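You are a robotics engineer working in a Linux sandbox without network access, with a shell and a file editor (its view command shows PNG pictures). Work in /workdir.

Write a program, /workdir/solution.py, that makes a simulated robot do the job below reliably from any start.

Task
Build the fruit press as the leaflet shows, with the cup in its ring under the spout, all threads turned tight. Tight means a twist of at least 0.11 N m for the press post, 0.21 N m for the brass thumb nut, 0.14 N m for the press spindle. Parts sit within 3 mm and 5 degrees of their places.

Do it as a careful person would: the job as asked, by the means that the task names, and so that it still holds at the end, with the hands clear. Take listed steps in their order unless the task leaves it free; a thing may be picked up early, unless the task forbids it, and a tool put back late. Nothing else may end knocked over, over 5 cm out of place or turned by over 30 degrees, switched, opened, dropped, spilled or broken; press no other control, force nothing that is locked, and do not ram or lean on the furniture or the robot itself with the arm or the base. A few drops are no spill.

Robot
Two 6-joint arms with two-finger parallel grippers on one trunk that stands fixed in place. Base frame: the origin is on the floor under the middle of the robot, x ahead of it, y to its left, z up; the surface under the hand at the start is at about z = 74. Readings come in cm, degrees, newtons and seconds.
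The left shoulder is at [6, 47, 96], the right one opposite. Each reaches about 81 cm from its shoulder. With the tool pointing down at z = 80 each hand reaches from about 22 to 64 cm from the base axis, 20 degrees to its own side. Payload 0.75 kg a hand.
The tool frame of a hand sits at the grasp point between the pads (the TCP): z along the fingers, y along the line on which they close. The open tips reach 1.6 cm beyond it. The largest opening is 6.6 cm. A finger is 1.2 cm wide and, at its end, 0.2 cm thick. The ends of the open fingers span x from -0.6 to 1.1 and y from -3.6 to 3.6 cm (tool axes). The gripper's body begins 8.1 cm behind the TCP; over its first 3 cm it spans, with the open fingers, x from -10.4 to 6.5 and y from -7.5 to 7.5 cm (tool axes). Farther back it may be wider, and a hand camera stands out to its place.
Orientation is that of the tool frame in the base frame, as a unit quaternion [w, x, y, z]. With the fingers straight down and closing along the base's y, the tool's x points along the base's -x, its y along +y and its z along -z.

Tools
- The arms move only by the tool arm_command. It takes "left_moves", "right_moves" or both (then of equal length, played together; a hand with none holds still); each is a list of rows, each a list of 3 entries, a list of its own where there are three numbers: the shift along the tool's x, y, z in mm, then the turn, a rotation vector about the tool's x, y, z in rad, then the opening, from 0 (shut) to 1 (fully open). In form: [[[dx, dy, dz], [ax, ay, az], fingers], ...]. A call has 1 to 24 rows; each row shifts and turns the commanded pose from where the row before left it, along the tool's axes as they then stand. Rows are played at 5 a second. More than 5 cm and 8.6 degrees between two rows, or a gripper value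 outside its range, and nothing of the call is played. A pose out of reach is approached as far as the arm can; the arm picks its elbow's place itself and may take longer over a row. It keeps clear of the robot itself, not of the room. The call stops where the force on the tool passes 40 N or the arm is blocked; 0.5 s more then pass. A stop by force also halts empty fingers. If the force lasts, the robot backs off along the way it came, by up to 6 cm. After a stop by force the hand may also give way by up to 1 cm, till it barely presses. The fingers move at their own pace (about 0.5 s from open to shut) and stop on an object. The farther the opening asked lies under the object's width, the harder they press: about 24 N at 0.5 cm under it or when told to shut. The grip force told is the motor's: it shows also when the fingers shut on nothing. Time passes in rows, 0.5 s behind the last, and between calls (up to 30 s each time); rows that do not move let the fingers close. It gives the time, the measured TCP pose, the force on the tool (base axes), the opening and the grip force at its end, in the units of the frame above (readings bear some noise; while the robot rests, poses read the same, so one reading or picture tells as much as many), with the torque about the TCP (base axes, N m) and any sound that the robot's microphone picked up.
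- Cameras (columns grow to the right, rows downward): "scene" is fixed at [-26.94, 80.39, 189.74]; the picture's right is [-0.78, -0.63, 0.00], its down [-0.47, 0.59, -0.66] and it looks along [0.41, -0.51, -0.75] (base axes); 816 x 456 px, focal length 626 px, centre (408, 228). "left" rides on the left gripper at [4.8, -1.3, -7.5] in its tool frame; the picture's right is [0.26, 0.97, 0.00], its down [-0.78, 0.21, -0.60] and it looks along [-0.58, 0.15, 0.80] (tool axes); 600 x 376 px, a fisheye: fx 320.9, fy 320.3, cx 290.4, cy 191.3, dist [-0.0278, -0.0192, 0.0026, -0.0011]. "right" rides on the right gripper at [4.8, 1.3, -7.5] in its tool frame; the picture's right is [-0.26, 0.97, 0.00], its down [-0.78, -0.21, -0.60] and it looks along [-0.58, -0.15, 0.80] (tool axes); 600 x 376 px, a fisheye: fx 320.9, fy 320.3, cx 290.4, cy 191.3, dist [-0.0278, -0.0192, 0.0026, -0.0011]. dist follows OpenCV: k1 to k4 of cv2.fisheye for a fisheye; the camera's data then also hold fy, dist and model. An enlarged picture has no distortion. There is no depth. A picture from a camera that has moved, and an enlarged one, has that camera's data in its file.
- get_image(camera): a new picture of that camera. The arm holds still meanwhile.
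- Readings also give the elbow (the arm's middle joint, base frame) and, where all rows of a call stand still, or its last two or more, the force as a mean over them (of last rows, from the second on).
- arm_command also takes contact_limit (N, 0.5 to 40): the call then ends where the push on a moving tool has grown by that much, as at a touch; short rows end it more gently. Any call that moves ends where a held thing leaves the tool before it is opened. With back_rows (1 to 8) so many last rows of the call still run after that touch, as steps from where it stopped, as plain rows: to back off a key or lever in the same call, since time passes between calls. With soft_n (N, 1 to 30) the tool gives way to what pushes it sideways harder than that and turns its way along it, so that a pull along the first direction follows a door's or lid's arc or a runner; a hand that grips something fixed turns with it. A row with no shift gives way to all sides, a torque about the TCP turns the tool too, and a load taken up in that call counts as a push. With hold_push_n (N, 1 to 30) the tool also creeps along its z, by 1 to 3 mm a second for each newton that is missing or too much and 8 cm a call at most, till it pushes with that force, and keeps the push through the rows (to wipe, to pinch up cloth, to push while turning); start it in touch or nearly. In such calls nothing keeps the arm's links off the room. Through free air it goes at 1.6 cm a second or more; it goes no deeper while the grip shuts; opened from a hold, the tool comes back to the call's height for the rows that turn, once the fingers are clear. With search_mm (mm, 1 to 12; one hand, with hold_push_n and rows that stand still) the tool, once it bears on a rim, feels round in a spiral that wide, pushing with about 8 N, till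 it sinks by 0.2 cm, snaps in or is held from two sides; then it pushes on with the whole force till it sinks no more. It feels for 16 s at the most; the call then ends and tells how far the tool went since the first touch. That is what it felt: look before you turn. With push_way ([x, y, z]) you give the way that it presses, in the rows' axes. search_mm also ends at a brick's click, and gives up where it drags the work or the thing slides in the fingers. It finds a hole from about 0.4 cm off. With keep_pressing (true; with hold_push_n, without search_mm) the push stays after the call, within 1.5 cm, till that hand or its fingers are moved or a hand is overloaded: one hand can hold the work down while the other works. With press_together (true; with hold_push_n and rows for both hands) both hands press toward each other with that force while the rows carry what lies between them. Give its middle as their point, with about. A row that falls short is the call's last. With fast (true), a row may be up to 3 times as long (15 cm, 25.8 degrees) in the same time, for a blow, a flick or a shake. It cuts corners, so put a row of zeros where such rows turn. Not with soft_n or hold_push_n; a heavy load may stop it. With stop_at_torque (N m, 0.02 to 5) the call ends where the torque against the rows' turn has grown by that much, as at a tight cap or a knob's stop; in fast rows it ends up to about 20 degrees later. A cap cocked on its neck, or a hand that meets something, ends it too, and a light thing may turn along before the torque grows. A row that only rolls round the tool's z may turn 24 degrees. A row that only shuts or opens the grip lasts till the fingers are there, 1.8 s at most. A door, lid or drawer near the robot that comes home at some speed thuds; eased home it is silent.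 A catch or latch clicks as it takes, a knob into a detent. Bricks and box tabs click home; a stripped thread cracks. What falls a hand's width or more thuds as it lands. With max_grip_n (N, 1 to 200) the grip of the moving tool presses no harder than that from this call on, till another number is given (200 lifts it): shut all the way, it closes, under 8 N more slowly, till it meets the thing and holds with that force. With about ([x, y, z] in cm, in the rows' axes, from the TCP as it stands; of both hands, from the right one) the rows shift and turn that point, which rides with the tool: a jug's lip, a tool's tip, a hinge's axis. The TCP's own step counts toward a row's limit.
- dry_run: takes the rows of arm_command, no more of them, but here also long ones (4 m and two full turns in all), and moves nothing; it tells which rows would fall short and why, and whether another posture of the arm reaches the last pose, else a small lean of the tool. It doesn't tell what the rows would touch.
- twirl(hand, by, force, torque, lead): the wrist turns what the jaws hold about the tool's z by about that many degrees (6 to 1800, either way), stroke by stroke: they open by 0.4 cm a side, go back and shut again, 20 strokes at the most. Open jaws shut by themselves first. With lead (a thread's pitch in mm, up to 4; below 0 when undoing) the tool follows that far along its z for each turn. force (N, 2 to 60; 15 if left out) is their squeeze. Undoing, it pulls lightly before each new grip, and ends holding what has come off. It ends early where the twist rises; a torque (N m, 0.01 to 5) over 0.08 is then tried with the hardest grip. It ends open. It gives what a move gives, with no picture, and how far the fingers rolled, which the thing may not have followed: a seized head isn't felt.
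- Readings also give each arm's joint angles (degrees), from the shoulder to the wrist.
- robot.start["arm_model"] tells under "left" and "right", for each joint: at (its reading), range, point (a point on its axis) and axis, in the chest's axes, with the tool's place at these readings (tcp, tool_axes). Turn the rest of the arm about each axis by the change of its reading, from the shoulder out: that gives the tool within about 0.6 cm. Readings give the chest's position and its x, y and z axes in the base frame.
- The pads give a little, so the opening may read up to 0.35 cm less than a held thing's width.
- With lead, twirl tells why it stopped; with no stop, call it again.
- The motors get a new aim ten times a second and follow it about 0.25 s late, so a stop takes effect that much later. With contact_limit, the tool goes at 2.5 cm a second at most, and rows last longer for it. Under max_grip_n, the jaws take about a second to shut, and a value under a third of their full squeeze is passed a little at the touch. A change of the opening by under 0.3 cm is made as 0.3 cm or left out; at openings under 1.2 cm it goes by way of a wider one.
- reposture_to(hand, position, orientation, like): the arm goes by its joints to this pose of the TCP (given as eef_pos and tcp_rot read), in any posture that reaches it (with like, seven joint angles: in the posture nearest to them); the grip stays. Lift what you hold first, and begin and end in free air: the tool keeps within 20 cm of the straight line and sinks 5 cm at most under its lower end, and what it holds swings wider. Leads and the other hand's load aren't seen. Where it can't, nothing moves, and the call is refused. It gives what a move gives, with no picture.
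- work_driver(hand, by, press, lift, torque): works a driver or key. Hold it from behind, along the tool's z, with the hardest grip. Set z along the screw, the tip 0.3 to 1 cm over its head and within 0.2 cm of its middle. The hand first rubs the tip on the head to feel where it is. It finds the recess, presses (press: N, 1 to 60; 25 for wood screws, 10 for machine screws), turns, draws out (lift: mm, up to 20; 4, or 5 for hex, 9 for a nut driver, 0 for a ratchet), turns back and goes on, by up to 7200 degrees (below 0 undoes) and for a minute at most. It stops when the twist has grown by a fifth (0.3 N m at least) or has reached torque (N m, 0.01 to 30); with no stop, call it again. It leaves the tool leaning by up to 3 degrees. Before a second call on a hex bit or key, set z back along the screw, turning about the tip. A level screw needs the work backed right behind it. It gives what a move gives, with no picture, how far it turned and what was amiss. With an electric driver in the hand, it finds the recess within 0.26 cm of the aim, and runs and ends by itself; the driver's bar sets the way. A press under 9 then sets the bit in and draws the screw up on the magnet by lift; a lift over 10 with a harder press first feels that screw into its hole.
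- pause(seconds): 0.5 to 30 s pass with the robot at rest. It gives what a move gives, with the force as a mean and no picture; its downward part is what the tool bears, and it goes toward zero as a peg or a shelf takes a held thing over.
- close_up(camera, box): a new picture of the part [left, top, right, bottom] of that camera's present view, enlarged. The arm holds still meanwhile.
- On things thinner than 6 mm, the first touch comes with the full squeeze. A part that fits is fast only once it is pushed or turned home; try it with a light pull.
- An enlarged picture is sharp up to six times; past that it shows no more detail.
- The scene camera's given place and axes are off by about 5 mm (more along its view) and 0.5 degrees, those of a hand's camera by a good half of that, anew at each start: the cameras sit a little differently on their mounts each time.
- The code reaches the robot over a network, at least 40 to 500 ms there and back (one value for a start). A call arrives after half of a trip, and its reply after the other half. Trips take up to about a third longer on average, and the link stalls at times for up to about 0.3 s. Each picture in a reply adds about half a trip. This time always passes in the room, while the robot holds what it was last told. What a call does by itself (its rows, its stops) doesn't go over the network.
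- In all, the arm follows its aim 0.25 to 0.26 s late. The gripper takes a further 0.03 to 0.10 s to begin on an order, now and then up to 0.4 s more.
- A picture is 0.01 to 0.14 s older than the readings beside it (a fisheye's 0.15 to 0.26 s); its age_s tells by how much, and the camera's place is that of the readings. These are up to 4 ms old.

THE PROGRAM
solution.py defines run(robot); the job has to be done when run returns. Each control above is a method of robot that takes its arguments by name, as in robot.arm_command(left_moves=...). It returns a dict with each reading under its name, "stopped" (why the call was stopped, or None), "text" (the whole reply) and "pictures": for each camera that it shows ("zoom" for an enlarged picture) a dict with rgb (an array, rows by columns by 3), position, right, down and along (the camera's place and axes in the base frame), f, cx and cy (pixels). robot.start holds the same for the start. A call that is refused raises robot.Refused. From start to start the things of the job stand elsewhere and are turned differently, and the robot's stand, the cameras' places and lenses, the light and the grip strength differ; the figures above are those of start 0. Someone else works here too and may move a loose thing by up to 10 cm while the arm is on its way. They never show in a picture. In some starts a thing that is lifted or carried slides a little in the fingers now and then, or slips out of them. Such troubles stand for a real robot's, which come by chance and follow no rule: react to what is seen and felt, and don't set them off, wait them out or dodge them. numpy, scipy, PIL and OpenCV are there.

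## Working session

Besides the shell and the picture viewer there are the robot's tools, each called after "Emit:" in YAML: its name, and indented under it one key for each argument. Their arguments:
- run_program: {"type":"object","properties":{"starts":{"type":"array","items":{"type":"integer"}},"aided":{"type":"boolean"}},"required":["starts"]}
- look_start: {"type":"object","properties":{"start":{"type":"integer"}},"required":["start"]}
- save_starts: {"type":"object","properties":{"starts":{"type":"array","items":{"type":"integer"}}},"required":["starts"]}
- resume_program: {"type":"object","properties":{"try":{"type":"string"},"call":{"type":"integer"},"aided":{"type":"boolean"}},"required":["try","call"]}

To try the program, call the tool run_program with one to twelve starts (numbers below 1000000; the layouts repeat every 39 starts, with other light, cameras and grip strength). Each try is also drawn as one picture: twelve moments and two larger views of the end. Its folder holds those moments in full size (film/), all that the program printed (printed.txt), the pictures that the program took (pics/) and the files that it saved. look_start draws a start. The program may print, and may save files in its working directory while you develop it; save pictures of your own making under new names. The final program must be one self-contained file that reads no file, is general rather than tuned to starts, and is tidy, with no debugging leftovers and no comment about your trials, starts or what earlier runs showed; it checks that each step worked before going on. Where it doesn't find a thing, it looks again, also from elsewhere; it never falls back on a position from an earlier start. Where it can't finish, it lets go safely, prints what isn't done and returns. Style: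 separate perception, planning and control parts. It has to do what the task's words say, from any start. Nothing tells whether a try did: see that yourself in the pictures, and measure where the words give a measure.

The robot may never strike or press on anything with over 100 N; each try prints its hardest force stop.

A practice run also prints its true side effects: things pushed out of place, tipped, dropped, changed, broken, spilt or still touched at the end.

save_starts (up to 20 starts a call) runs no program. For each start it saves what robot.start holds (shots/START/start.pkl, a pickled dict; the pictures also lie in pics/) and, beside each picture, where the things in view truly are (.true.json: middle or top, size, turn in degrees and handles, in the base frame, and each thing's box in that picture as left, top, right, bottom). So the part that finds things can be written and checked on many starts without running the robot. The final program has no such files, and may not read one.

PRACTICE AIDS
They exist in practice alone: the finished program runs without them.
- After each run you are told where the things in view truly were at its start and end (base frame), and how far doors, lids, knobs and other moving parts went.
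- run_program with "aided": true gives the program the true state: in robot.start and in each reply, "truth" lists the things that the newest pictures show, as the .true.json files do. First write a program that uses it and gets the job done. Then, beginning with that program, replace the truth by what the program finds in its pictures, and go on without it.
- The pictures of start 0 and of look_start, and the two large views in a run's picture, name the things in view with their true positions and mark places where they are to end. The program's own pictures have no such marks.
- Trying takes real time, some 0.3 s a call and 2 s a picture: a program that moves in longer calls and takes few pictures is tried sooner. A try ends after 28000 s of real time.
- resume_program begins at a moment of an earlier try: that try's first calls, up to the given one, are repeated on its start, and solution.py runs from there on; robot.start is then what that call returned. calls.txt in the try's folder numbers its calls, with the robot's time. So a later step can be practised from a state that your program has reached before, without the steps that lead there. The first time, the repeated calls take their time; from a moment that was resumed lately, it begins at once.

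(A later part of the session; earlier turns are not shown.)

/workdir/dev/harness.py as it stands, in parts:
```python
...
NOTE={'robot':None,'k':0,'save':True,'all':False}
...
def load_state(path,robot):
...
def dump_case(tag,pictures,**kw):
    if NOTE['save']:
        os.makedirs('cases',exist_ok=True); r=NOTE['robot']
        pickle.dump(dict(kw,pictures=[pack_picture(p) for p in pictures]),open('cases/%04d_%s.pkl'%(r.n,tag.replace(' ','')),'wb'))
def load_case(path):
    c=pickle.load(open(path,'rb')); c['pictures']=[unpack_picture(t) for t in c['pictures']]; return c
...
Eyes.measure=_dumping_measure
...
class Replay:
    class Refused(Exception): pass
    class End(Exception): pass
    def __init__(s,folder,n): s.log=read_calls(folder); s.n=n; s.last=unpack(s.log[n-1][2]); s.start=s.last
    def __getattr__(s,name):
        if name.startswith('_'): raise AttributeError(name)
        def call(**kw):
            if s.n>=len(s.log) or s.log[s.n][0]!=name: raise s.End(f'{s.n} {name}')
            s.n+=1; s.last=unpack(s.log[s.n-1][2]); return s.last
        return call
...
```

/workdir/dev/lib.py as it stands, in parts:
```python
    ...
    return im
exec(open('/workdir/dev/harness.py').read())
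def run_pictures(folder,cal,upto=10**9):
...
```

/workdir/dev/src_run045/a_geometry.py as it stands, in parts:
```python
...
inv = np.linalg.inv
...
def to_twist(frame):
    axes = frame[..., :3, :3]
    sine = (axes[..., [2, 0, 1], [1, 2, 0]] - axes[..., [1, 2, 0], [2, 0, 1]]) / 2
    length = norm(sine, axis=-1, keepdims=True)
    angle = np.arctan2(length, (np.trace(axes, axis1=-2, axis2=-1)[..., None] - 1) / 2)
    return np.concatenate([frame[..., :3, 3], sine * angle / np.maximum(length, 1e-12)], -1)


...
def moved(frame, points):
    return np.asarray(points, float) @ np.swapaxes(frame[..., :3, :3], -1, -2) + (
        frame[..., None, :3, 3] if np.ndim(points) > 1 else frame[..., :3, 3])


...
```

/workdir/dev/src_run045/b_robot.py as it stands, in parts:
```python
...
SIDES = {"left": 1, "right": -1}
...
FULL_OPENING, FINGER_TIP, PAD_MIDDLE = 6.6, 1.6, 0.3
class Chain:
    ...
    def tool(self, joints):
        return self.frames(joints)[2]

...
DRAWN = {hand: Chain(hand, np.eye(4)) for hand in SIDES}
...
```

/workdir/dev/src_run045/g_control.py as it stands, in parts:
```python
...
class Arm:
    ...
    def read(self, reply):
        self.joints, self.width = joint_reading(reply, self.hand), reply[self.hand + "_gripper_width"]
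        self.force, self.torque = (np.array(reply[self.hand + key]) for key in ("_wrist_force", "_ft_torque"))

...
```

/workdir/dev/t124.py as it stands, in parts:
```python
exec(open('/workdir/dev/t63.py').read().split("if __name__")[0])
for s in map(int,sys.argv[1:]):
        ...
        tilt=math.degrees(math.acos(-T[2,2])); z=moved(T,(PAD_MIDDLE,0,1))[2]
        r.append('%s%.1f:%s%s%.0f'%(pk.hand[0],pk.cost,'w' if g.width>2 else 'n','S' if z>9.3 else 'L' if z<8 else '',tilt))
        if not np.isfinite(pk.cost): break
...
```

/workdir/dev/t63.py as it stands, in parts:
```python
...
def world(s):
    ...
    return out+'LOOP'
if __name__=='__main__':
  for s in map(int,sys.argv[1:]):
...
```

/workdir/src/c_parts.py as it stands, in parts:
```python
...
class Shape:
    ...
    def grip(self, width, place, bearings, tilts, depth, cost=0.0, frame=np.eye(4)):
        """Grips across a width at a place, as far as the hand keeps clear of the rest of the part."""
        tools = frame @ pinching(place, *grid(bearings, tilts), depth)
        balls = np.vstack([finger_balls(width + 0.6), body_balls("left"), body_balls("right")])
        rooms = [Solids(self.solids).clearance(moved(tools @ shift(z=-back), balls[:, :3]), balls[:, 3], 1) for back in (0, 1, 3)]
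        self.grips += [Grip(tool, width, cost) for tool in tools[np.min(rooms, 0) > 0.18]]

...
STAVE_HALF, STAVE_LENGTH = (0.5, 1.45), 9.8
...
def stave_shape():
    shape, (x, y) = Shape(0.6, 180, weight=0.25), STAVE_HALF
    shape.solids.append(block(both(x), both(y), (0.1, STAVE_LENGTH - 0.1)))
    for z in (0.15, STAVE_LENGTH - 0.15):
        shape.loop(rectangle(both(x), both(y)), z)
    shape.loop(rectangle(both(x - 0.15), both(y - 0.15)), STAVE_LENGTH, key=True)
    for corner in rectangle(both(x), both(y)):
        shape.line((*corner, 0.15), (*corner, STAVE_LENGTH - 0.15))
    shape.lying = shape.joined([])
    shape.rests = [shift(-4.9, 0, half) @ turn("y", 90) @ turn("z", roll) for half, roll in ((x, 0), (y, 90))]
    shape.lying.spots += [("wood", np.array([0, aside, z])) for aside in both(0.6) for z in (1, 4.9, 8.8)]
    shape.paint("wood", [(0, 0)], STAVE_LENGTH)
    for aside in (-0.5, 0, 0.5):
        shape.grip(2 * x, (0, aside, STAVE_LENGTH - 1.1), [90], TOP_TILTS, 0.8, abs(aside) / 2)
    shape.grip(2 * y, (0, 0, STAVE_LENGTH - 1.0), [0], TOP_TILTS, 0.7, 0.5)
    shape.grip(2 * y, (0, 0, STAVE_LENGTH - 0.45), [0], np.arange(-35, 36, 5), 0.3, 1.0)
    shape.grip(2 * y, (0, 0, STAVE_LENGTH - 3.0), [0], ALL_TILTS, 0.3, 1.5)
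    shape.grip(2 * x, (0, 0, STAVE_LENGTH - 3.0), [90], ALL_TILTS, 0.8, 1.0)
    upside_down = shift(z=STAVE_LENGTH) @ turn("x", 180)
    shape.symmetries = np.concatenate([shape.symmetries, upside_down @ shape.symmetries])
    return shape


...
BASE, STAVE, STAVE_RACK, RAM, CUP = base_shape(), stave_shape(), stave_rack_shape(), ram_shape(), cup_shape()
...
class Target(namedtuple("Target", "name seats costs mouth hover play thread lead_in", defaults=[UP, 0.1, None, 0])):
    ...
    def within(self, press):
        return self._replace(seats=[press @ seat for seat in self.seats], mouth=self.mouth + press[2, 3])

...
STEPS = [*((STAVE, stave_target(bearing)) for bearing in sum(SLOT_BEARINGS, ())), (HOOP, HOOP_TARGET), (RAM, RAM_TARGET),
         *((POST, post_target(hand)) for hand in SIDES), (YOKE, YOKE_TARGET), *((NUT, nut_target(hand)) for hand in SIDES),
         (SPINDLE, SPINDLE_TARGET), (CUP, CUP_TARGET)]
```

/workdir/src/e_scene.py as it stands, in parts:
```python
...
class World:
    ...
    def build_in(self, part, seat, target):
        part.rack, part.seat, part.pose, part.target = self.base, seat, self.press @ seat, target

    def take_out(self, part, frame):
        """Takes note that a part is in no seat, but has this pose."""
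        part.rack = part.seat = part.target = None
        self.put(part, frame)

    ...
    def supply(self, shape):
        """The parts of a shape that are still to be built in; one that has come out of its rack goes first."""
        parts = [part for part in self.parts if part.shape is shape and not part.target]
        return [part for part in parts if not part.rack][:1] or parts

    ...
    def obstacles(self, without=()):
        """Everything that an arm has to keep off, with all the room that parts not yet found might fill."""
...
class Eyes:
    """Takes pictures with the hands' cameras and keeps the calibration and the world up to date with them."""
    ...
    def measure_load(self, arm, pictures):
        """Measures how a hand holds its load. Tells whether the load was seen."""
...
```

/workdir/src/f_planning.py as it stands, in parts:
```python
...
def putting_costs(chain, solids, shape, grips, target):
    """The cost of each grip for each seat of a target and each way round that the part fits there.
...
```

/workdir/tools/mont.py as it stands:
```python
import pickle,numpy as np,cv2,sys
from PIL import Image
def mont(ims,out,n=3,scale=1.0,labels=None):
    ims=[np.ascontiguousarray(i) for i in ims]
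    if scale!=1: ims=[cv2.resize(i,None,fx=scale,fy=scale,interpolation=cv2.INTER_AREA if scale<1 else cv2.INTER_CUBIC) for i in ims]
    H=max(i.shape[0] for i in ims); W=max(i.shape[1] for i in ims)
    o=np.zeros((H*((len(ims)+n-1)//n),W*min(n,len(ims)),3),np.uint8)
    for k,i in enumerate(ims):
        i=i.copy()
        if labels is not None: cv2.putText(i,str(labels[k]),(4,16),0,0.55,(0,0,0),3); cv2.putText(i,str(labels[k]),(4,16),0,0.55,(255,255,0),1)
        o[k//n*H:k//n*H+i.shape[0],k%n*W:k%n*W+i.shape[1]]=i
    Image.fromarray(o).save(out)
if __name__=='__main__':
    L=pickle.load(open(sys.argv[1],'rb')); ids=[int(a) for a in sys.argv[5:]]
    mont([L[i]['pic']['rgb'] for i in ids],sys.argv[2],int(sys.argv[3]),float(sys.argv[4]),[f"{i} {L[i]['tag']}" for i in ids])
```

```bash
cd /workdir && export OMP_NUM_THREADS=1 OPENBLAS_NUM_THREADS=1; python - <<'EOF'
s=open('dev/harness.py').read()
if '_dumping_loose' not in s:
    s=s.replace("class Replay:","""_loose=Eyes.measure_loose
def _dumping_loose(s,part,pictures,guess):
    out=_loose(s,part,pictures,guess); dump_case('loose_'+part.name,pictures,guess=guess,out=out,press=s.world.press); return out
Eyes.measure_loose=_dumping_loose
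class Replay:""")
    open('dev/harness.py','w').write(s)
EOF
cat > dev/t131.py <<'EOF'
exec(open('/workdir/dev/lib.py').read())
NOTE['save']=False; NOTE['all']=True
for run,st,f,name in (('045_start204','675_','0679_placed_nut1','nuts'),('045_start209','141_','0154_placed_stave2','staves'),('045_start225','77_','0081_placed_spindle',None)):
    g=sorted(glob.glob('runs/%s/state/*'%run),key=lambda x:abs(int(x.split('/')[-1].split('_')[0])-int(st[:-1])))[0]
    job=load_state(g,None); W=job.world; c=load_case('runs/%s/cases/%s.pkl'%(run,f))
    part={'nuts':W.nuts[0],'staves':W.staves[1],None:W.spindle}[name]
    for p in c['pictures']: p.loads=[]
    out=_loose(job.eyes,part,c['pictures'],c['guess']); print(c['guess'][:3,3],None if out is None else out[:3,3])
job=load_state(glob.glob('runs/045_start209/state/113_*')[0],None); W=job.world
for f in ('0164','0167','0171','0175'):
    c=load_case('runs/045_start209/cases/%s_held_stave2.pkl'%f); part=W.staves[1]; W.take_out(part,None)
    class A: pass
    a=A(); a.load=part; a.tool=c['tool']; a.load_pose=c['guess']; a.in_tool=None
    for p in c['pictures']: p.loads=[]
    NOTE['all']=False; ok=job.eyes.measure_load(a,c['pictures']); print(f,ok,ok and to_twist(inv(c['guess'])@a.tool@a.in_tool))
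EOF
python dev/t131.py 2>&1 | tail -12 | cut -c1-200
```

```text
[] loose nut 1 supports=[0.43 0.59] counts=[41. 41.] err=[ 0.    0.13  0.41  1.53 -6.55  0.22] lean=5.15
[ 42.66 -25.09  76.68] [ 42.67 -24.99  76.79]
[] loose stave 2 supports=[0.84 0.84] counts=[51. 36.] err=[-0.04  0.01 -4.11  0.11  0.26  0.14] lean=100.58
[60.22 19.06 76.43] [60.6  23.1  77.39]
[] loose spindle supports=[0.52 0.54] counts=[111. 112.] err=[-0.02 -0.02  0.   -0.05  0.05 -0.2 ] lean=84.65
[67.99  6.71 74.3 ] [67.85  6.75 74.6 ]
0164 True [-0.01 -0.    3.31  0.   -0.01  0.  ]
0167 True [-0.09 -0.01  3.23  0.    0.    0.01]
0171 True [-0.1  -0.03  4.11 -0.    0.    0.01]
0175 True [-0.1   0.01  3.82  0.01  0.    0.01]
```

```bash
cd /workdir && export OMP_NUM_THREADS=1 OPENBLAS_NUM_THREADS=1; cat > dev/t132.py <<'EOF'
exec(open('/workdir/dev/t63.py').read().split("if __name__")[0])
STAVE.grip(2.9,(0,0,STAVE_LENGTH-.45),[0],[-60,-55,-50,-45,-40,40,45,50,55,60,65],0.3,1.0)
def nm(g):
    T=g.tool; z=moved(T,(PAD_MIDDLE,0,1))[2]
    return '%s%s%.0f'%('w' if g.width>2 else 'n','S' if z>9.3 else 'L' if z<8 else '',math.degrees(math.acos(-T[2,2])))
for s in map(int,sys.argv[1:]):
    W=world(s)
    for k,(shape,target) in enumerate(STEPS[:4]):
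        r=[]
        for h in SIDES:
            c=putting_costs(DRAWN[h],W.obstacles(),shape,shape.grips,target.within(W.press)).min((1,2)); best={}
            for j in np.argsort(c):
                if c[j]<12: best.setdefault(nm(shape.grips[j]),c[j])
            r.append(h[0]+': '+' '.join('%s=%.1f'%x for x in list(best.items())[:5]))
        if k: print(s,target.name[9:12],' | '.join(r))
        W.build_in(W.supply(shape)[0],target.home,target)
EOF
python dev/t132.py 22 14 11 31; grep -h "hand over stave\|pick stave" runs/043_start178/notes.txt runs/042_start139/notes.txt | cut -c1-120 | sed -n '2,4p;19,21p'
```

```text
22 18  l:  | r: wS45=2.2 wS50=2.4 wS55=2.6 wS40=2.7 wS60=2.8
22 -18 l:  | r: n50=0.4 n45=0.5 n55=0.5 n60=0.6 n65=0.7
22 -54 l: wS65=4.9 wS60=5.6 | r: n30=0.2 n25=0.2 n35=0.2 n40=0.3 n45=0.4
14 18  l: n50=1.4 n45=1.4 n55=1.8 n40=3.0 n60=3.2 | r: 
14 -18 l: wS50=2.4 wS45=2.4 wS55=2.6 wS60=2.8 wS65=3.0 | r: n65=3.0 n60=3.9 nL70=4.9 nL80=10.8
14 -54 l: wS45=2.3 wS50=2.4 wS55=2.6 wS60=2.9 wS40=3.3 | r: n45=0.4 n50=0.4 n40=0.9 nL50=1.4 nL40=1.7
11 18  l: n45=1.1 n50=1.3 n40=1.6 n55=1.8 n60=3.2 | r: 
11 -18 l: wS45=2.2 wS50=2.4 wS55=2.6 wS40=2.7 wS60=2.8 | r: n65=3.1 n60=4.1 nL70=4.9 nL80=11.2
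11 -54 l: wS45=2.2 wS50=2.4 wS55=2.6 wS40=2.6 wS60=2.9 | r: n45=0.4 n50=0.4 n40=1.0 nL50=1.4 n55=1.7
31 18  l: n40=0.8 n45=1.0 n50=1.3 n35=1.5 n55=1.8 | r: 
31 -18 l: wS40=2.1 wS45=2.2 wS35=2.3 wS50=2.4 wS55=2.6 | r: 
31 -54 l: wS40=2.1 wS45=2.2 wS35=2.3 wS50=2.4 wS55=2.6 | r: n55=0.6 n50=0.8 nL50=1.6 nL130=2.4 n60=2.5
[103] pick stave 1 left cost=5.52 gap=0.55 width=1.00 at=[0.   0.08 8.52] tilt=24.88
[109] hand over stave 1 cost=2.41 at=[ 0.21 -0.    0.24]
[138] pick stave 2 left cost=3.58 gap=0.55 width=1.00 at=[0.   0.08 8.52] tilt=24.50
[107] pick stave 1 left cost=5.51 gap=0.55 width=1.00 at=[0.   0.08 8.52] tilt=24.88
[113] hand over stave 1 cost=2.40 at=[ 0.21 -0.    0.24]
[141] pick stave 2 left cost=3.58 gap=0.55 width=1.00 at=[0.   0.08 8.52] tilt=24.77
```

```bash
cd /workdir && export OMP_NUM_THREADS=1 OPENBLAS_NUM_THREADS=1; sed -i 's/\[0\], np.arange(-35, 36, 5), 0.3, 1.0)/[0], np.arange(-45, 46, 5), 0.3, 1.0)/' src/c_parts.py; grep -n "0.45), \[0\]" src/c_parts.py; (python dev/t63.py 11 14 > /tmp/a.txt 2>&1 &  python dev/t63.py 22 31 > /tmp/b.txt 2>&1; wait; cat /tmp/a.txt /tmp/b.txt | cut -c1-260); dev/use.sh dev/e30.py; python -c "
import ast;ast.parse(open('solution.py').read())"
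```

```text
219:    shape.grip(2 * y, (0, 0, STAVE_LENGTH - 0.45), [0], np.arange(-45, 46, 5), 0.3, 1.0)
11 [56.  5.] 12s/5 s-18:l4 s-54:l3>H=1 yoke:r5>H=3 left nut:r9>R[-18.  -4.]l0=0 spindle:r4 crank:l45
14 [56.  5.] 15s/8 s-18:l4 s-54:l3>H=1 yoke:r5>H=3 left nut:r9>R[-18.  -4.]l0=0 spindle:r5>H=1 crank:l45
22 [56. -5.] 16s/5 s18:l5>H=3 s-18:l4>H=1 s-54:l3>H=1 s-90:l3>H=1 s162:l4>H=1 s126:l4>H=1 s90:l5>H=4 crank:r45
31 [56.  8.] 18s/10 hoop:r4>H=0 yoke:r5>H=3 left nut:r9>R[-18.  -8.]l0=0 spindle:r5>H=3 crank:l40
```

Emit:
run_program:
  starts: [245,248,264,243,247,252,261,266,271,267,249,263]

```text
start 245: the program ran to its end; ended at 2742 s after 1310 calls; force stops 0; side effects: none; picture: runs/046_start245/film.png
truly, at the start (base frame, cm): oak stave middle [55.2, 42.2, 79.7], turned -88.0 degrees; oak stave middle [55.3, 38.0, 79.7], turned -88.0 degrees; oak stave middle [55.4, 33.8, 79.7], turned -88.0 degrees; oak stave middle [55.6, 29.6, 79.7], turned -88.0 degrees; oak stave middle [55.7, 25.4, 79.7], turned -88.0 degrees; oak stave middle [60.7, 42.4, 79.7], turned -88.0 degrees; oak stave middle [60.9, 38.2, 79.7], turned -88.0 degrees; oak stave middle [61.0, 34.0, 79.7], turned -88.0 degrees; oak stave middle [61.1, 29.8, 79.7], turned -88.0 degrees; oak stave middle [61.3, 25.6, 79.7], turned -88.0 degrees; basket hoop middle [68.6, -26.4, 74.8], turned 105.0 degrees; pressing ram middle [43.6, 39.4, 79.6], turned -154.0 degrees; press yoke middle [38.9, -31.8, 75.0], turned -96.0 degrees; enamel juice cup middle [71.3, 30.0, 75.7], turned 21.0 degrees; press post middle [49.7, -13.9, 83.7], turned -96.0 degrees; brass thumb nut middle [49.2, -18.8, 77.5], turned -96.0 degrees
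truly, at the end (base frame, cm): 
survey 151; s54 59; s18 31; s-18 42; s-54 91; s-90 52; s-126 41; s-162 46; s162 51; s126 37; s90 26; hoop 35; ram 44; 
 FAIL leftpost 392 Again: the post 1 binds in its seat.

 FAIL leftpost 409 Again: the post 1 binds in its seat.

 FAIL leftpost 426 Again: the post 1 binds in its seat.

 FAIL leftpost 443 Again: the post 1 binds in its seat.
leftpost 253; rightpost 272; yoke 67;  STOP 716 held thing left tool; ; 
 FAIL leftnut 716 Again: the nut 1 has left the fingers.
 STOP 755 held thing left tool; ; 
 FAIL leftnut 755 Again: the nut 1 has left the fingers.
leftnut 288; rightnut 319;  STOP 1255 arm was blocked (hand ; spindle 556; cup 39; 
calls 1310 cpu 179

start 248: the program ran to its end; ended at 1949 s after 955 calls; force stops 0; side effects: none; picture: runs/046_start248/film.png
truly, at the start (base frame, cm): oak stave middle [60.4, 40.8, 79.7], turned -92.0 degrees; oak stave middle [60.2, 36.6, 79.7], turned -92.0 degrees; oak stave middle [60.0, 32.4, 79.7], turned -92.0 degrees; oak stave middle [59.9, 28.2, 79.7], turned -92.0 degrees; oak stave middle [59.7, 24.0, 79.7], turned -92.0 degrees; oak stave middle [66.0, 40.6, 79.7], turned -92.0 degrees; oak stave middle [65.8, 36.4, 79.7], turned -92.0 degrees; oak stave middle [65.6, 32.2, 79.7], turned -92.0 degrees; oak stave middle [65.5, 28.0, 79.7], turned -92.0 degrees; oak stave middle [65.3, 23.8, 79.7], turned -92.0 degrees; basket hoop middle [67.2, -31.6, 74.8], turned 1.0 degrees; pressing ram middle [54.8, 54.3, 79.6], turned 178.0 degrees; press yoke middle [40.4, -24.6, 75.0], turned 87.0 degrees; enamel juice cup middle [46.6, 43.8, 75.7], turned -125.0 degrees; press post middle [51.7, -13.9, 83.7], turned -92.0 degrees; brass thumb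 nut middle [51.5, -18.8, 77.5], turned -92.0 degrees
truly, at the end (base frame, cm): oak stave middle [52.6, 0.2, 84.6], turned -126.0 degrees; oak stave middle [56.0, -0.9, 84.6], turned -90.0 degrees; oak stave middle [59.5, 0.2, 84.6], turned -53.0 degrees; oak stave middle [52.5, 9.8, 84.6], turned -54.0 degrees; oak stave middle [50.4, 6.8, 84.6], turned 162.0 degrees; oak stave middle [50.4, 3.1, 84.6], turned -162.0 degrees; oak stave middle [61.6, 6.8, 84.6], turned -162.0 degrees; basket hoop middle [56.0, 5.0, 88.9], turned 0.0 degrees; pressing ram middle [56.1, 5.1, 85.3], turned 57.0 degrees; press yoke middle [55.9, 5.1, 93.2], turned 90.0 degrees; enamel juice cup middle [46.6, 43.8, 75.7], turned -125.0 degrees; press post middle [56.0, 15.8, 87.9], turned -66.0 degrees; brass thumb nut middle [56.0, 15.8, 94.6], turned -84.0 degrees; press post middle [56.0, -5.8, 87.9], turned 4.0 degrees; brass thumb nut middle [51.1, -30.0, 77.5], turned -92.0 degrees; press spindle middle [57.3, -15.0, 75.0], turned -177.0 degrees
survey 148; s54 39; s18 28; s-18 56; s-54 71; s-90 43; s-126 43; s-162 38; s162 30; s126 36; s90 23; hoop 33; ram 59;  STOP 385 arm was blocked; comma; 
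 FAIL leftpost 385 Again: the left arm was stopped on its way.
leftpost 274; rightpost 276; yoke 82; 
 FAIL leftnut 839 Again: the nut 1 does not sit in its place.
 STOP 850 held thing left tool; ; 
 FAIL leftnut 850 Again: the nut 1 has left the fingers.

 FAIL leftnut 901 Again: the nut 1 does not sit in its place.

 FAIL leftnut 921 Again: the nut 1 binds in its seat.

 FAIL leftnut 923 Again: the nut 1 has to be found again: it is no longer where it was.

 FAIL leftnut 951 Not done, since the nut 1 does not sit in its place: left nut, right nut, spindle, cup.

calls 955 cpu 93

start 264: the program ran to its end; ended at 2438 s after 1125 calls; force stops 0; side effects: none; picture: runs/046_start264/film.png
truly, at the start (base frame, cm): oak stave middle [49.2, 50.6, 79.7], turned -85.0 degrees; oak stave middle [49.6, 46.5, 79.7], turned -85.0 degrees; oak stave middle [49.9, 42.3, 79.7], turned -85.0 degrees; oak stave middle [50.3, 38.1, 79.7], turned -85.0 degrees; oak stave middle [50.6, 33.9, 79.7], turned -85.0 degrees; oak stave middle [54.8, 51.1, 79.7], turned -85.0 degrees; oak stave middle [55.2, 46.9, 79.7], turned -85.0 degrees; oak stave middle [55.5, 42.7, 79.7], turned -85.0 degrees; oak stave middle [55.8, 38.5, 79.7], turned -85.0 degrees; oak stave middle [56.2, 34.3, 79.7], turned -85.0 degrees; basket hoop middle [60.5, -11.2, 74.8], turned -11.0 degrees; pressing ram middle [37.7, 52.3, 79.6], turned 31.0 degrees; press yoke middle [37.4, -23.0, 75.0], turned 101.0 degrees; enamel juice cup middle [67.0, 54.4, 75.7], turned -10.0 degrees; press post middle [46.6, -9.7, 83.7], turned -89.0 degrees; brass thumb nut middle [46.7, -14.6, 77.5], turned -89.0 degrees
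truly, at the end (base frame, cm): oak stave middle [47.5, 10.3, 84.6], turned -126.0 degrees; oak stave middle [51.0, 9.1, 84.6], turned 90.0 degrees; oak stave middle [56.5, 13.2, 84.6], turned -18.0 degrees; oak stave middle [56.6, 16.8, 84.6], turned -162.0 degrees; oak stave middle [54.5, 19.7, 84.6], turned -126.0 degrees; oak stave middle [51.0, 20.9, 84.6], turned -90.0 degrees; oak stave middle [47.5, 19.8, 84.6], turned 126.0 degrees; oak stave middle [45.4, 16.8, 84.6], turned 162.0 degrees; oak stave middle [45.4, 13.1, 84.6], turned -162.0 degrees; oak stave middle [54.5, 10.3, 84.6], turned -54.0 degrees; basket hoop middle [50.8, 14.8, 88.9], turned -180.0 degrees; pressing ram middle [51.0, 14.8, 85.3], turned 50.0 degrees; press yoke middle [50.9, 15.1, 93.2], turned -90.0 degrees; enamel juice cup middle [38.8, 14.9, 76.9], turned 1.0 degrees; press post middle [51.0, 25.8, 87.9], turned -39.0 degrees; brass thumb nut middle [51.0, 25.8, 94.6], turned -178.0 degrees
survey 144; s54 36; s18 37; s-18 30; s-54 43; s-90 41; s-126 47; s-162 36; s162 39; s126 33; s90 38; hoop 72; ram 40; leftpost 291; rightpost 308;  STOP 639 held thing left tool; ; 
 FAIL yoke 639 Again: the yoke has left the fingers.
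yoke 102; leftnut 301; rightnut 311; spindle 259; cup 60; 
calls 1125 cpu 142

start 243: the program ran to its end; ended at 2311 s after 1125 calls; force stops 0; side effects: none; picture: runs/046_start243/film.png
truly, at the start (base frame, cm): oak stave middle [49.7, 34.8, 79.7], turned -92.0 degrees; oak stave middle [49.5, 30.6, 79.7], turned -92.0 degrees; oak stave middle [49.4, 26.4, 79.7], turned -92.0 degrees; oak stave middle [49.3, 22.2, 79.7], turned -92.0 degrees; oak stave middle [49.1, 18.0, 79.7], turned -92.0 degrees; oak stave middle [55.3, 34.6, 79.7], turned -92.0 degrees; oak stave middle [55.1, 30.4, 79.7], turned -92.0 degrees; oak stave middle [55.0, 26.2, 79.7], turned -92.0 degrees; oak stave middle [54.9, 22.0, 79.7], turned -92.0 degrees; oak stave middle [54.7, 17.8, 79.7], turned -92.0 degrees; basket hoop middle [58.9, -34.7, 74.8], turned -163.0 degrees; pressing ram middle [37.4, 33.8, 79.6], turned 119.0 degrees; press yoke middle [33.5, -33.8, 75.0], turned -90.0 degrees; enamel juice cup middle [54.3, 43.3, 75.7], turned -128.0 degrees; press post middle [44.3, -20.3, 83.7], turned -102.0 degrees; brass thumb nut middle [43.2, -25.1, 77.5], turned -102.0 degrees
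truly, at the end (base frame, cm): oak stave middle [45.4, -1.9, 84.6], turned -162.0 degrees; oak stave middle [54.5, -4.8, 84.6], turned -54.0 degrees; oak stave middle [56.6, -1.8, 84.6], turned 162.0 degrees; oak stave middle [56.6, 1.8, 84.6], turned -162.0 degrees; oak stave middle [54.5, 4.8, 84.6], turned -126.0 degrees; oak stave middle [51.0, 5.9, 84.6], turned -90.0 degrees; oak stave middle [47.5, 4.8, 84.6], turned 126.0 degrees; oak stave middle [45.4, 1.8, 84.6], turned 162.0 degrees; oak stave middle [47.6, -4.8, 84.6], turned -126.0 degrees; oak stave middle [51.0, -5.9, 84.6], turned 90.0 degrees; basket hoop middle [51.0, 0.0, 88.9], turned 180.0 degrees; pressing ram middle [50.9, -0.1, 85.3], turned 119.0 degrees; press yoke middle [51.1, 0.1, 93.2], turned 90.0 degrees; enamel juice cup middle [38.8, -0.2, 76.9], turned 12.0 degrees; press post middle [51.0, 10.8, 87.9], turned -40.0 degrees; brass thumb nut middle [51.0, -10.8, 94.6], turned 58.0 degrees
survey 131; s54 59; s18 26; s-18 69; s-54 75; s-90 102; s-126 41; s-162 36; s162 42; s126 26; s90 36; hoop 37; ram 43; leftpost 252; rightpost 288; yoke 52;  STOP 754 torque grew by amount ; leftnut 278; rightnut 352; spindle 277; cup 51; 
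calls 1125 cpu 96

start 247: the program ran to its end; ended at 2491 s after 1135 calls; force stops 0; side effects: none; picture: runs/046_start247/film.png
truly, at the start (base frame, cm): oak stave middle [43.1, 42.8, 79.7], turned -87.0 degrees; oak stave middle [43.4, 38.6, 79.7], turned -87.0 degrees; oak stave middle [43.6, 34.4, 79.7], turned -87.0 degrees; oak stave middle [43.9, 30.2, 79.7], turned -87.0 degrees; oak stave middle [44.2, 26.0, 79.7], turned -87.0 degrees; oak stave middle [48.7, 43.1, 79.7], turned -87.0 degrees; oak stave middle [49.0, 38.9, 79.7], turned -87.0 degrees; oak stave middle [49.2, 34.7, 79.7], turned -87.0 degrees; oak stave middle [49.5, 30.5, 79.7], turned -87.0 degrees; oak stave middle [49.7, 26.4, 79.7], turned -87.0 degrees; basket hoop middle [54.1, -33.2, 74.8], turned 110.0 degrees; pressing ram middle [32.2, 27.1, 79.6], turned 106.0 degrees; press yoke middle [29.0, -25.7, 75.0], turned -96.0 degrees; enamel juice cup middle [62.0, 23.3, 75.7], turned 151.0 degrees; press post middle [38.7, -17.6, 83.7], turned -93.0 degrees; brass thumb nut middle [38.4, -22.5, 77.5], turned -93.0 degrees
truly, at the end (base frame, cm): oak stave middle [42.5, 0.2, 84.6], turned -126.0 degrees; oak stave middle [49.5, 0.2, 84.6], turned 126.0 degrees; oak stave middle [51.6, 3.2, 84.6], turned 163.0 degrees; oak stave middle [51.6, 6.8, 84.6], turned -161.0 degrees; oak stave middle [49.5, 9.7, 84.6], turned -126.0 degrees; oak stave middle [46.0, 10.9, 84.6], turned 90.0 degrees; oak stave middle [42.6, 9.7, 84.6], turned 126.0 degrees; oak stave middle [40.4, 6.9, 84.6], turned 162.0 degrees; oak stave middle [40.4, 3.2, 84.6], turned -162.0 degrees; oak stave middle [46.0, -0.9, 84.6], turned -90.0 degrees; basket hoop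 middle [45.9, 5.0, 88.9], turned -176.0 degrees; pressing ram middle [46.1, 4.9, 85.3], turned -4.0 degrees; press yoke middle [46.1, 5.0, 93.2], turned 90.0 degrees; enamel juice cup middle [33.8, 5.1, 76.9], turned 171.0 degrees; press post middle [46.0, 15.8, 87.9], turned -150.0 degrees; brass thumb nut middle [46.0, -5.8, 94.6], turned 101.0 degrees
survey 145; s54 55; s18 32; s-18 51; s-54 44; s-90 58; s-126 37; s-162 34; s162 63; s126 38; s90 48;  STOP 313 held thing left tool; ; 
 FAIL hoop 313 Again: the hoop has left the fingers.
hoop 52; ram 57; leftpost 292; rightpost 268; yoke 80; leftnut 344;  STOP 789 held thing left tool; ; 
 FAIL rightnut 789 Again: the nut 1 has left the fingers.
rightnut 293;  STOP 923 held thing left tool; ; 
 FAIL spindle 923 Again: the spindle has left the fingers.
spindle 312; cup 47; 
calls 1135 cpu 113

start 252: the program ran to its end; ended at 2283 s after 1121 calls; force stops 0; side effects: none; picture: runs/046_start252/film.png
truly, at the start (base frame, cm): oak stave middle [47.8, 45.2, 79.7], turned -91.0 degrees; oak stave middle [47.7, 41.0, 79.7], turned -91.0 degrees; oak stave middle [47.6, 36.8, 79.7], turned -91.0 degrees; oak stave middle [47.5, 32.6, 79.7], turned -91.0 degrees; oak stave middle [47.4, 28.4, 79.7], turned -91.0 degrees; oak stave middle [53.4, 45.1, 79.7], turned -91.0 degrees; oak stave middle [53.3, 40.9, 79.7], turned -91.0 degrees; oak stave middle [53.2, 36.7, 79.7], turned -91.0 degrees; oak stave middle [53.1, 32.5, 79.7], turned -91.0 degrees; oak stave middle [53.0, 28.3, 79.7], turned -91.0 degrees; basket hoop middle [51.7, -21.0, 74.8], turned 0.0 degrees; pressing ram middle [33.3, 25.8, 79.6], turned -83.0 degrees; press yoke middle [29.3, -34.4, 75.0], turned 79.0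 degrees; enamel juice cup middle [31.3, 41.2, 75.7], turned 32.0 degrees; press post middle [38.1, -13.0, 83.7], turned -88.0 degrees; brass thumb nut middle [38.2, -17.9, 77.5], turned -88.0 degrees
truly, at the end (base frame, cm): oak stave middle [40.4, 3.2, 84.6], turned -162.0 degrees; oak stave middle [42.5, 0.2, 84.6], turned -126.0 degrees; oak stave middle [49.4, 0.2, 84.6], turned 126.0 degrees; oak stave middle [51.6, 6.8, 84.6], turned -162.0 degrees; oak stave middle [49.5, 9.7, 84.6], turned -126.0 degrees; oak stave middle [46.0, 10.9, 84.6], turned 90.0 degrees; oak stave middle [42.6, 9.8, 84.6], turned 126.0 degrees; oak stave middle [40.4, 6.8, 84.6], turned 162.0 degrees; oak stave middle [46.0, -0.9, 84.6], turned -90.0 degrees; oak stave middle [51.6, 3.2, 84.6], turned 162.0 degrees; basket hoop middle [45.9, 5.1, 88.9], turned 0.0 degrees; pressing ram middle [46.2, 4.9, 85.3], turned -8.0 degrees; press yoke middle [46.1, 5.1, 93.2], turned 90.0 degrees; enamel juice cup middle [33.8, 5.0, 76.9], turned 3.0 degrees; press post middle [46.0, 15.8, 87.9], turned -1.0 degrees; brass thumb nut middle [46.0, 15.8, 94.6], turned -164.0 degrees
survey 139; s54 42; s18 27; s-18 37; s-54 47; s-90 38; s-126 28; s-162 39; s162 37; s126 50; s90 34; hoop 28;  STOP 321 held thing left tool; ; 
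 FAIL ram 321 Again: the ram has left the fingers.
ram 52; leftpost 285; rightpost 317; yoke 54; leftnut 281;  STOP 776 held thing left tool; ; 
 FAIL rightnut 776 Again: the nut 2 has left the fingers.

 FAIL rightnut 793 Again: the nut 2 has to be found again: it is no longer where it was.
rightnut 272; spindle 289; cup 36; 
calls 1121 cpu 113

start 261: the program ran to its end; ended at 2678 s after 1113 calls; force stops 0; side effects: none; picture: runs/046_start261/film.png
truly, at the start (base frame, cm): oak stave middle [49.4, 39.3, 79.7], turned -108.0 degrees; oak stave middle [48.1, 35.3, 79.7], turned -108.0 degrees; oak stave middle [46.8, 31.3, 79.7], turned -108.0 degrees; oak stave middle [45.5, 27.3, 79.7], turned -108.0 degrees; oak stave middle [44.2, 23.3, 79.7], turned -108.0 degrees; oak stave middle [54.7, 37.6, 79.7], turned -108.0 degrees; oak stave middle [53.4, 33.6, 79.7], turned -108.0 degrees; oak stave middle [52.2, 29.6, 79.7], turned -108.0 degrees; oak stave middle [50.9, 25.6, 79.7], turned -108.0 degrees; oak stave middle [49.6, 21.6, 79.7], turned -108.0 degrees; basket hoop middle [52.4, -28.9, 74.8], turned -100.0 degrees; pressing ram middle [29.8, 28.1, 79.6], turned -128.0 degrees; press yoke middle [25.4, -32.9, 75.0], turned 97.0 degrees; enamel juice cup middle [29.4, 41.2, 75.7], turned -178.0 degrees; press post middle [34.2, -22.2, 83.7], turned -84.0 degrees; brass thumb nut middle [34.8, -27.0, 77.5], turned -84.0 degrees
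truly, at the end (base frame, cm): oak stave middle [41.0, -5.9, 84.6], turned -90.0 degrees; oak stave middle [37.6, -4.8, 84.6], turned -126.0 degrees; oak stave middle [44.5, -4.8, 84.6], turned 126.0 degrees; oak stave middle [46.6, 1.8, 84.6], turned -162.0 degrees; oak stave middle [44.5, 4.7, 84.6], turned -126.0 degrees; oak stave middle [41.0, 5.9, 84.6], turned 90.0 degrees; oak stave middle [37.5, 4.8, 84.6], turned 126.0 degrees; oak stave middle [35.4, 1.9, 84.6], turned 162.0 degrees; oak stave middle [35.4, -1.8, 84.6], turned -162.0 degrees; oak stave middle [46.6, -1.8, 84.6], turned 162.0 degrees; basket hoop middle [41.0, 0.0, 88.9], turned -180.0 degrees; pressing ram middle [41.1, 0.1, 85.3], turned 92.0 degrees; press yoke middle [41.1, 0.1, 93.2], turned 90.0 degrees; enamel juice cup middle [28.8, 0.0, 76.9], turned -147.0 degrees; press post middle [41.0, 10.8, 87.9], turned -139.0 degrees; brass thumb nut middle [41.0, -10.8, 94.6], turned 120.0 degrees
survey 168; s54 49; s18 37; s-18 57; s-54 47; s-90 63; s-126 53; s-162 36; s162 42; s126 37; s90 49; hoop 39; ram 59; leftpost 329;  STOP 475 held thing left tool; ;  HEARD 475 thud; 
 FAIL rightpost 475 Again: the post 2 has left the fingers.
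rightpost 331; yoke 53; leftnut 330; rightnut 363; spindle 320;  STOP 1072 held thing left tool; ; 
 FAIL cup 1072 Again: the cup has left the fingers.
cup 65; 
calls 1113 cpu 113

start 266: the program ran to its end; ended at 2228 s after 1023 calls; force stops 0; side effects: none; picture: runs/046_start266/film.png
truly, at the start (base frame, cm): oak stave middle [51.9, 31.5, 79.7], turned -101.0 degrees; oak stave middle [51.0, 27.3, 79.7], turned -101.0 degrees; oak stave middle [50.2, 23.2, 79.7], turned -101.0 degrees; oak stave middle [49.4, 19.1, 79.7], turned -101.0 degrees; oak stave middle [48.5, 15.0, 79.7], turned -101.0 degrees; oak stave middle [57.4, 30.3, 79.7], turned -101.0 degrees; oak stave middle [56.5, 26.2, 79.7], turned -101.0 degrees; oak stave middle [55.7, 22.1, 79.7], turned -101.0 degrees; oak stave middle [54.9, 18.0, 79.7], turned -101.0 degrees; oak stave middle [54.0, 13.9, 79.7], turned -101.0 degrees; basket hoop middle [52.5, -27.8, 74.8], turned -178.0 degrees; pressing ram middle [30.2, 18.0, 79.6], turned -142.0 degrees; press yoke middle [25.9, -36.4, 75.0], turned -86.0 degrees; enamel juice cup middle [37.4, 29.8, 75.7], turned -7.0 degrees; press post middle [33.8, -26.6, 83.7], turned -91.0 degrees; brass thumb nut middle [33.7, -31.5, 77.5], turned -91.0 degrees
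truly, at the end (base frame, cm): oak stave middle [41.0, -10.9, 84.6], turned 90.0 degrees; oak stave middle [44.5, -9.8, 84.6], turned -54.0 degrees; oak stave middle [46.6, -6.8, 84.6], turned 162.0 degrees; oak stave middle [46.6, -3.2, 84.6], turned -162.0 degrees; oak stave middle [44.5, -0.2, 84.6], turned -126.0 degrees; oak stave middle [41.0, 0.9, 84.6], turned -90.0 degrees; oak stave middle [37.5, -0.2, 84.6], turned 126.0 degrees; oak stave middle [35.4, -3.2, 84.6], turned 162.0 degrees; oak stave middle [35.4, -6.9, 84.6], turned -162.0 degrees; oak stave middle [37.6, -9.8, 84.6], turned -126.0 degrees; basket hoop middle [40.9, -5.1, 88.9], turned -179.0 degrees; pressing ram middle [41.2, -5.1, 85.3], turned 109.0 degrees; press yoke middle [41.0, -4.9, 93.2], turned 90.0 degrees; enamel juice cup middle [28.7, -5.0, 76.9], turned 143.0 degrees; press post middle [41.0, 5.8, 87.9], turned -21.0 degrees; brass thumb nut middle [41.0, -15.8, 94.6], turned 51.0 degrees
survey 142; s54 43; s18 27; s-18 39; s-54 33; s-90 37; s-126 40; s-162 37; s162 30; s126 35; s90 40; hoop 39; ram 45; leftpost 249; rightpost 299; yoke 51; leftnut 314; rightnut 318; spindle 279; 
 FAIL cup 988 Again: the cup has to be found again: it is no longer where it was.
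cup 56; 
calls 1023 cpu 110

start 271: the program ran to its end; ended at 2384 s after 1097 calls; force stops 0; side effects: none; picture: runs/046_start271/film.png
truly, at the start (base frame, cm): oak stave middle [43.4, 45.4, 79.7], turned -93.0 degrees; oak stave middle [43.2, 41.3, 79.7], turned -93.0 degrees; oak stave middle [43.0, 37.1, 79.7], turned -93.0 degrees; oak stave middle [42.8, 32.9, 79.7], turned -93.0 degrees; oak stave middle [42.6, 28.7, 79.7], turned -93.0 degrees; oak stave middle [49.0, 45.2, 79.7], turned -93.0 degrees; oak stave middle [48.8, 41.0, 79.7], turned -93.0 degrees; oak stave middle [48.6, 36.8, 79.7], turned -93.0 degrees; oak stave middle [48.4, 32.6, 79.7], turned -93.0 degrees; oak stave middle [48.2, 28.4, 79.7], turned -93.0 degrees; basket hoop middle [56.2, -14.8, 74.8], turned 88.0 degrees; pressing ram middle [40.9, 56.3, 79.6], turned -126.0 degrees; press yoke middle [31.0, -20.0, 75.0], turned -90.0 degrees; enamel juice cup middle [66.1, 43.1, 75.7], turned -33.0 degrees; press post middle [37.3, -9.0, 83.7], turned -84.0 degrees; brass thumb nut middle [37.7, -13.9, 77.5], turned -84.0 degrees
truly, at the end (base frame, cm): oak stave middle [42.5, 5.2, 84.6], turned -126.0 degrees; oak stave middle [46.0, 4.1, 84.6], turned -90.0 degrees; oak stave middle [49.5, 5.2, 84.6], turned 126.0 degrees; oak stave middle [51.6, 11.8, 84.6], turned -162.0 degrees; oak stave middle [49.5, 14.8, 84.6], turned 54.0 degrees; oak stave middle [46.1, 15.9, 84.6], turned 90.0 degrees; oak stave middle [42.5, 14.8, 84.6], turned 126.0 degrees; oak stave middle [40.4, 11.8, 84.6], turned 162.0 degrees; oak stave middle [40.4, 8.2, 84.6], turned -162.0 degrees; oak stave middle [51.6, 8.2, 84.6], turned 162.0 degrees; basket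 hoop middle [46.0, 10.0, 88.9], turned -179.0 degrees; pressing ram middle [46.1, 10.0, 85.3], turned -46.0 degrees; press yoke middle [46.0, 10.1, 93.2], turned -90.0 degrees; enamel juice cup middle [33.7, 9.9, 76.9], turned -43.0 degrees; press post middle [46.0, 20.8, 87.9], turned 10.0 degrees; brass thumb nut middle [46.0, 20.8, 94.6], turned -23.0 degrees
survey 146; s54 69; s18 35; s-18 34; s-54 44; s-90 30; s-126 33; s-162 27; s162 36; s126 36; s90 44; hoop 37; ram 46; leftpost 259; rightpost 282; yoke 45; leftnut 372; rightnut 454; spindle 280; cup 40; 
calls 1097 cpu 90

start 267: the program ran to its end; ended at 2320 s after 1023 calls; force stops 0; side effects: none; picture: runs/046_start267/film.png
truly, at the start (base frame, cm): oak stave middle [50.2, 51.2, 79.7], turned -92.0 degrees; oak stave middle [50.1, 47.0, 79.7], turned -92.0 degrees; oak stave middle [49.9, 42.8, 79.7], turned -92.0 degrees; oak stave middle [49.8, 38.6, 79.7], turned -92.0 degrees; oak stave middle [49.7, 34.4, 79.7], turned -92.0 degrees; oak stave middle [55.8, 51.0, 79.7], turned -92.0 degrees; oak stave middle [55.7, 46.8, 79.7], turned -92.0 degrees; oak stave middle [55.5, 42.6, 79.7], turned -92.0 degrees; oak stave middle [55.4, 38.4, 79.7], turned -92.0 degrees; oak stave middle [55.3, 34.2, 79.7], turned -92.0 degrees; basket hoop middle [63.8, -14.5, 74.8], turned -10.0 degrees; pressing ram middle [38.6, 48.3, 79.6], turned 124.0 degrees; press yoke middle [35.2, -16.7, 75.0], turned -93.0 degrees; enamel juice cup middle [72.6, 27.7, 75.7], turned -126.0 degrees; press post middle [42.5, -7.1, 83.7], turned -86.0 degrees; brass thumb nut middle [42.9, -12.0, 77.5], turned -86.0 degrees
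truly, at the end (base frame, cm): oak stave middle [47.5, 10.2, 84.6], turned -126.0 degrees; oak stave middle [51.0, 9.1, 84.6], turned 90.0 degrees; oak stave middle [56.6, 13.2, 84.6], turned 162.0 degrees; oak stave middle [56.6, 16.8, 84.6], turned -162.0 degrees; oak stave middle [54.5, 19.7, 84.6], turned -126.0 degrees; oak stave middle [51.0, 20.9, 84.6], turned 90.0 degrees; oak stave middle [47.5, 19.8, 84.6], turned 126.0 degrees; oak stave middle [45.4, 16.8, 84.6], turned 162.0 degrees; oak stave middle [45.3, 13.2, 84.6], turned -162.0 degrees; oak stave middle [54.5, 10.2, 84.6], turned -54.0 degrees; basket hoop middle [50.9, 14.9, 88.9], turned -179.0 degrees; pressing ram middle [51.0, 14.9, 85.3], turned -37.0 degrees; press yoke middle [51.0, 15.0, 93.2], turned -90.0 degrees; enamel juice cup middle [38.7, 15.0, 76.9], turned -106.0 degrees; press post middle [51.0, 25.8, 87.9], turned -20.0 degrees; brass thumb nut middle [51.0, 25.8, 94.6], turned -39.0 degrees
survey 151; s54 63; s18 34; s-18 41; s-54 42; s-90 41; s-126 39; s-162 36; s162 32; s126 34; s90 41; hoop 70; ram 39; leftpost 260; rightpost 267; yoke 57; leftnut 392; rightnut 322; spindle 279; cup 49; 
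calls 1023 cpu 96

start 249: the program ran to its end; ended at 2763 s after 1116 calls; force stops 0; side effects: none; picture: runs/046_start249/film.png
truly, at the start (base frame, cm): oak stave middle [50.7, 43.0, 79.7], turned -56.0 degrees; oak stave middle [53.0, 39.5, 79.7], turned -56.0 degrees; oak stave middle [55.4, 36.1, 79.7], turned -56.0 degrees; oak stave middle [57.7, 32.6, 79.7], turned -56.0 degrees; oak stave middle [60.0, 29.1, 79.7], turned -56.0 degrees; oak stave middle [55.3, 46.2, 79.7], turned -56.0 degrees; oak stave middle [57.6, 42.7, 79.7], turned -56.0 degrees; oak stave middle [60.0, 39.2, 79.7], turned -56.0 degrees; oak stave middle [62.3, 35.7, 79.7], turned -56.0 degrees; oak stave middle [64.7, 32.2, 79.7], turned -56.0 degrees; basket hoop middle [53.9, -14.9, 74.8], turned 0.0 degrees; pressing ram middle [34.8, 33.3, 79.6], turned 80.0 degrees; press yoke middle [28.4, -21.8, 75.0], turned -101.0 degrees; enamel juice cup middle [46.0, 58.7, 75.7], turned -28.0 degrees; press post middle [39.5, -7.8, 83.7], turned -96.0 degrees; brass thumb nut middle [39.0, -12.7, 77.5], turned -96.0 degrees
truly, at the end (base frame, cm): oak stave middle [51.6, 8.1, 84.6], turned -18.0 degrees; oak stave middle [46.0, 4.1, 84.6], turned -90.0 degrees; oak stave middle [49.4, 5.2, 84.6], turned 126.0 degrees; oak stave middle [51.6, 11.9, 84.6], turned 19.0 degrees; oak stave middle [49.5, 14.8, 84.6], turned 54.0 degrees; oak stave middle [42.5, 14.8, 84.6], turned -54.0 degrees; oak stave middle [40.4, 11.8, 84.6], turned -19.0 degrees; oak stave middle [40.4, 8.2, 84.6], turned 18.0 degrees; oak stave middle [42.5, 5.2, 84.6], turned -126.0 degrees; oak stave middle [46.0, 15.9, 84.6], turned -90.0 degrees; basket hoop middle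 [46.0, 9.9, 88.9], turned 1.0 degrees; pressing ram middle [46.0, 10.1, 85.3], turned 161.0 degrees; press yoke middle [46.0, 10.0, 93.2], turned 90.0 degrees; enamel juice cup middle [4.0, 66.0, 1.7], turned 105.0 degrees; press post middle [46.0, 20.8, 87.9], turned -71.0 degrees; brass thumb nut middle [46.0, 20.8, 94.6], turned -44.0 degrees
survey 170; s54 55; s18 41; s-18 42; s-54 44; s-90 38; s-126 48; s-162 49; s162 47; s126 46; s90 41; hoop 37; ram 49; leftpost 355; rightpost 294; yoke 54; leftnut 430; rightnut 361; spindle 325;  STOP 1052 held thing left tool; ;  HEARD 1052 thud; 
 FAIL cup 1052 Again: the cup has left the fingers.
 HEARD 1053 thud, thud; 
 FAIL cup 1065 Again: the cup has to be found again: it no longer lies where it did.

 FAIL cup 1075 Again: the cup has to be found again: it is no longer where it was.

 FAIL cup 1088 Again: the cup has to be found again: it is no longer where it was.

 FAIL cup 1101 Again: the cup has to be found again: it is no longer where it was.

 FAIL cup 1112 Not done, since the cup has to be found again: it no longer lies where it did: cup.

calls 1116 cpu 128

start 263: the program ran to its end; ended at 2214 s after 1074 calls; force stops 0; side effects: none; picture: runs/046_start263/film.png
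truly, at the start (base frame, cm): oak stave middle [49.6, 48.1, 79.7], turned -87.0 degrees; oak stave middle [49.8, 43.9, 79.7], turned -87.0 degrees; oak stave middle [50.1, 39.7, 79.7], turned -87.0 degrees; oak stave middle [50.4, 35.5, 79.7], turned -87.0 degrees; oak stave middle [50.6, 31.3, 79.7], turned -87.0 degrees; oak stave middle [55.2, 48.4, 79.7], turned -87.0 degrees; oak stave middle [55.4, 44.2, 79.7], turned -87.0 degrees; oak stave middle [55.7, 40.0, 79.7], turned -87.0 degrees; oak stave middle [55.9, 35.8, 79.7], turned -87.0 degrees; oak stave middle [56.2, 31.6, 79.7], turned -87.0 degrees; basket hoop middle [57.6, -17.7, 74.8], turned 11.0 degrees; pressing ram middle [34.5, 34.4, 79.6], turned -59.0 degrees; press yoke middle [29.6, -24.0, 75.0], turned -85.0 degrees; enamel juice cup middle [40.5, 49.3, 75.7], turned 94.0 degrees; press post middle [38.0, -7.7, 83.7], turned -85.0 degrees; brass thumb nut middle [38.4, -12.5, 77.5], turned -85.0 degrees
truly, at the end (base frame, cm): oak stave middle [51.6, 8.2, 84.6], turned -18.0 degrees; oak stave middle [46.0, 4.1, 84.6], turned -90.0 degrees; oak stave middle [49.5, 5.2, 84.6], turned 126.0 degrees; oak stave middle [51.6, 11.8, 84.6], turned -162.0 degrees; oak stave middle [49.4, 14.8, 84.6], turned -126.0 degrees; oak stave middle [46.0, 15.9, 84.6], turned 90.0 degrees; oak stave middle [42.5, 14.8, 84.6], turned 126.0 degrees; oak stave middle [40.4, 11.8, 84.6], turned 162.0 degrees; oak stave middle [40.4, 8.1, 84.6], turned -162.0 degrees; oak stave middle [42.5, 5.2, 84.6], turned -126.0 degrees; basket hoop middle [45.9, 10.0, 88.9], turned -1.0 degrees; pressing ram middle [46.1, 10.0, 85.3], turned -39.0 degrees; press yoke middle [46.1, 10.1, 93.2], turned 90.0 degrees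; enamel juice cup middle [33.8, 10.0, 76.9], turned -37.0 degrees; press post middle [46.0, 20.8, 87.9], turned -20.0 degrees; brass thumb nut middle [46.0, 20.8, 94.6], turned -20.0 degrees
survey 142; s54 58; s18 32; s-18 31; s-54 35; s-90 29; s-126 32; s-162 38; s162 30; s126 41; s90 44; hoop 30; ram 49; leftpost 259; rightpost 267; yoke 52; leftnut 314;  STOP 708 held thing left tool; ; 
 FAIL rightnut 708 Again: the nut 2 has left the fingers.
rightnut 358; spindle 274; cup 41; 
calls 1074 cpu 92
```

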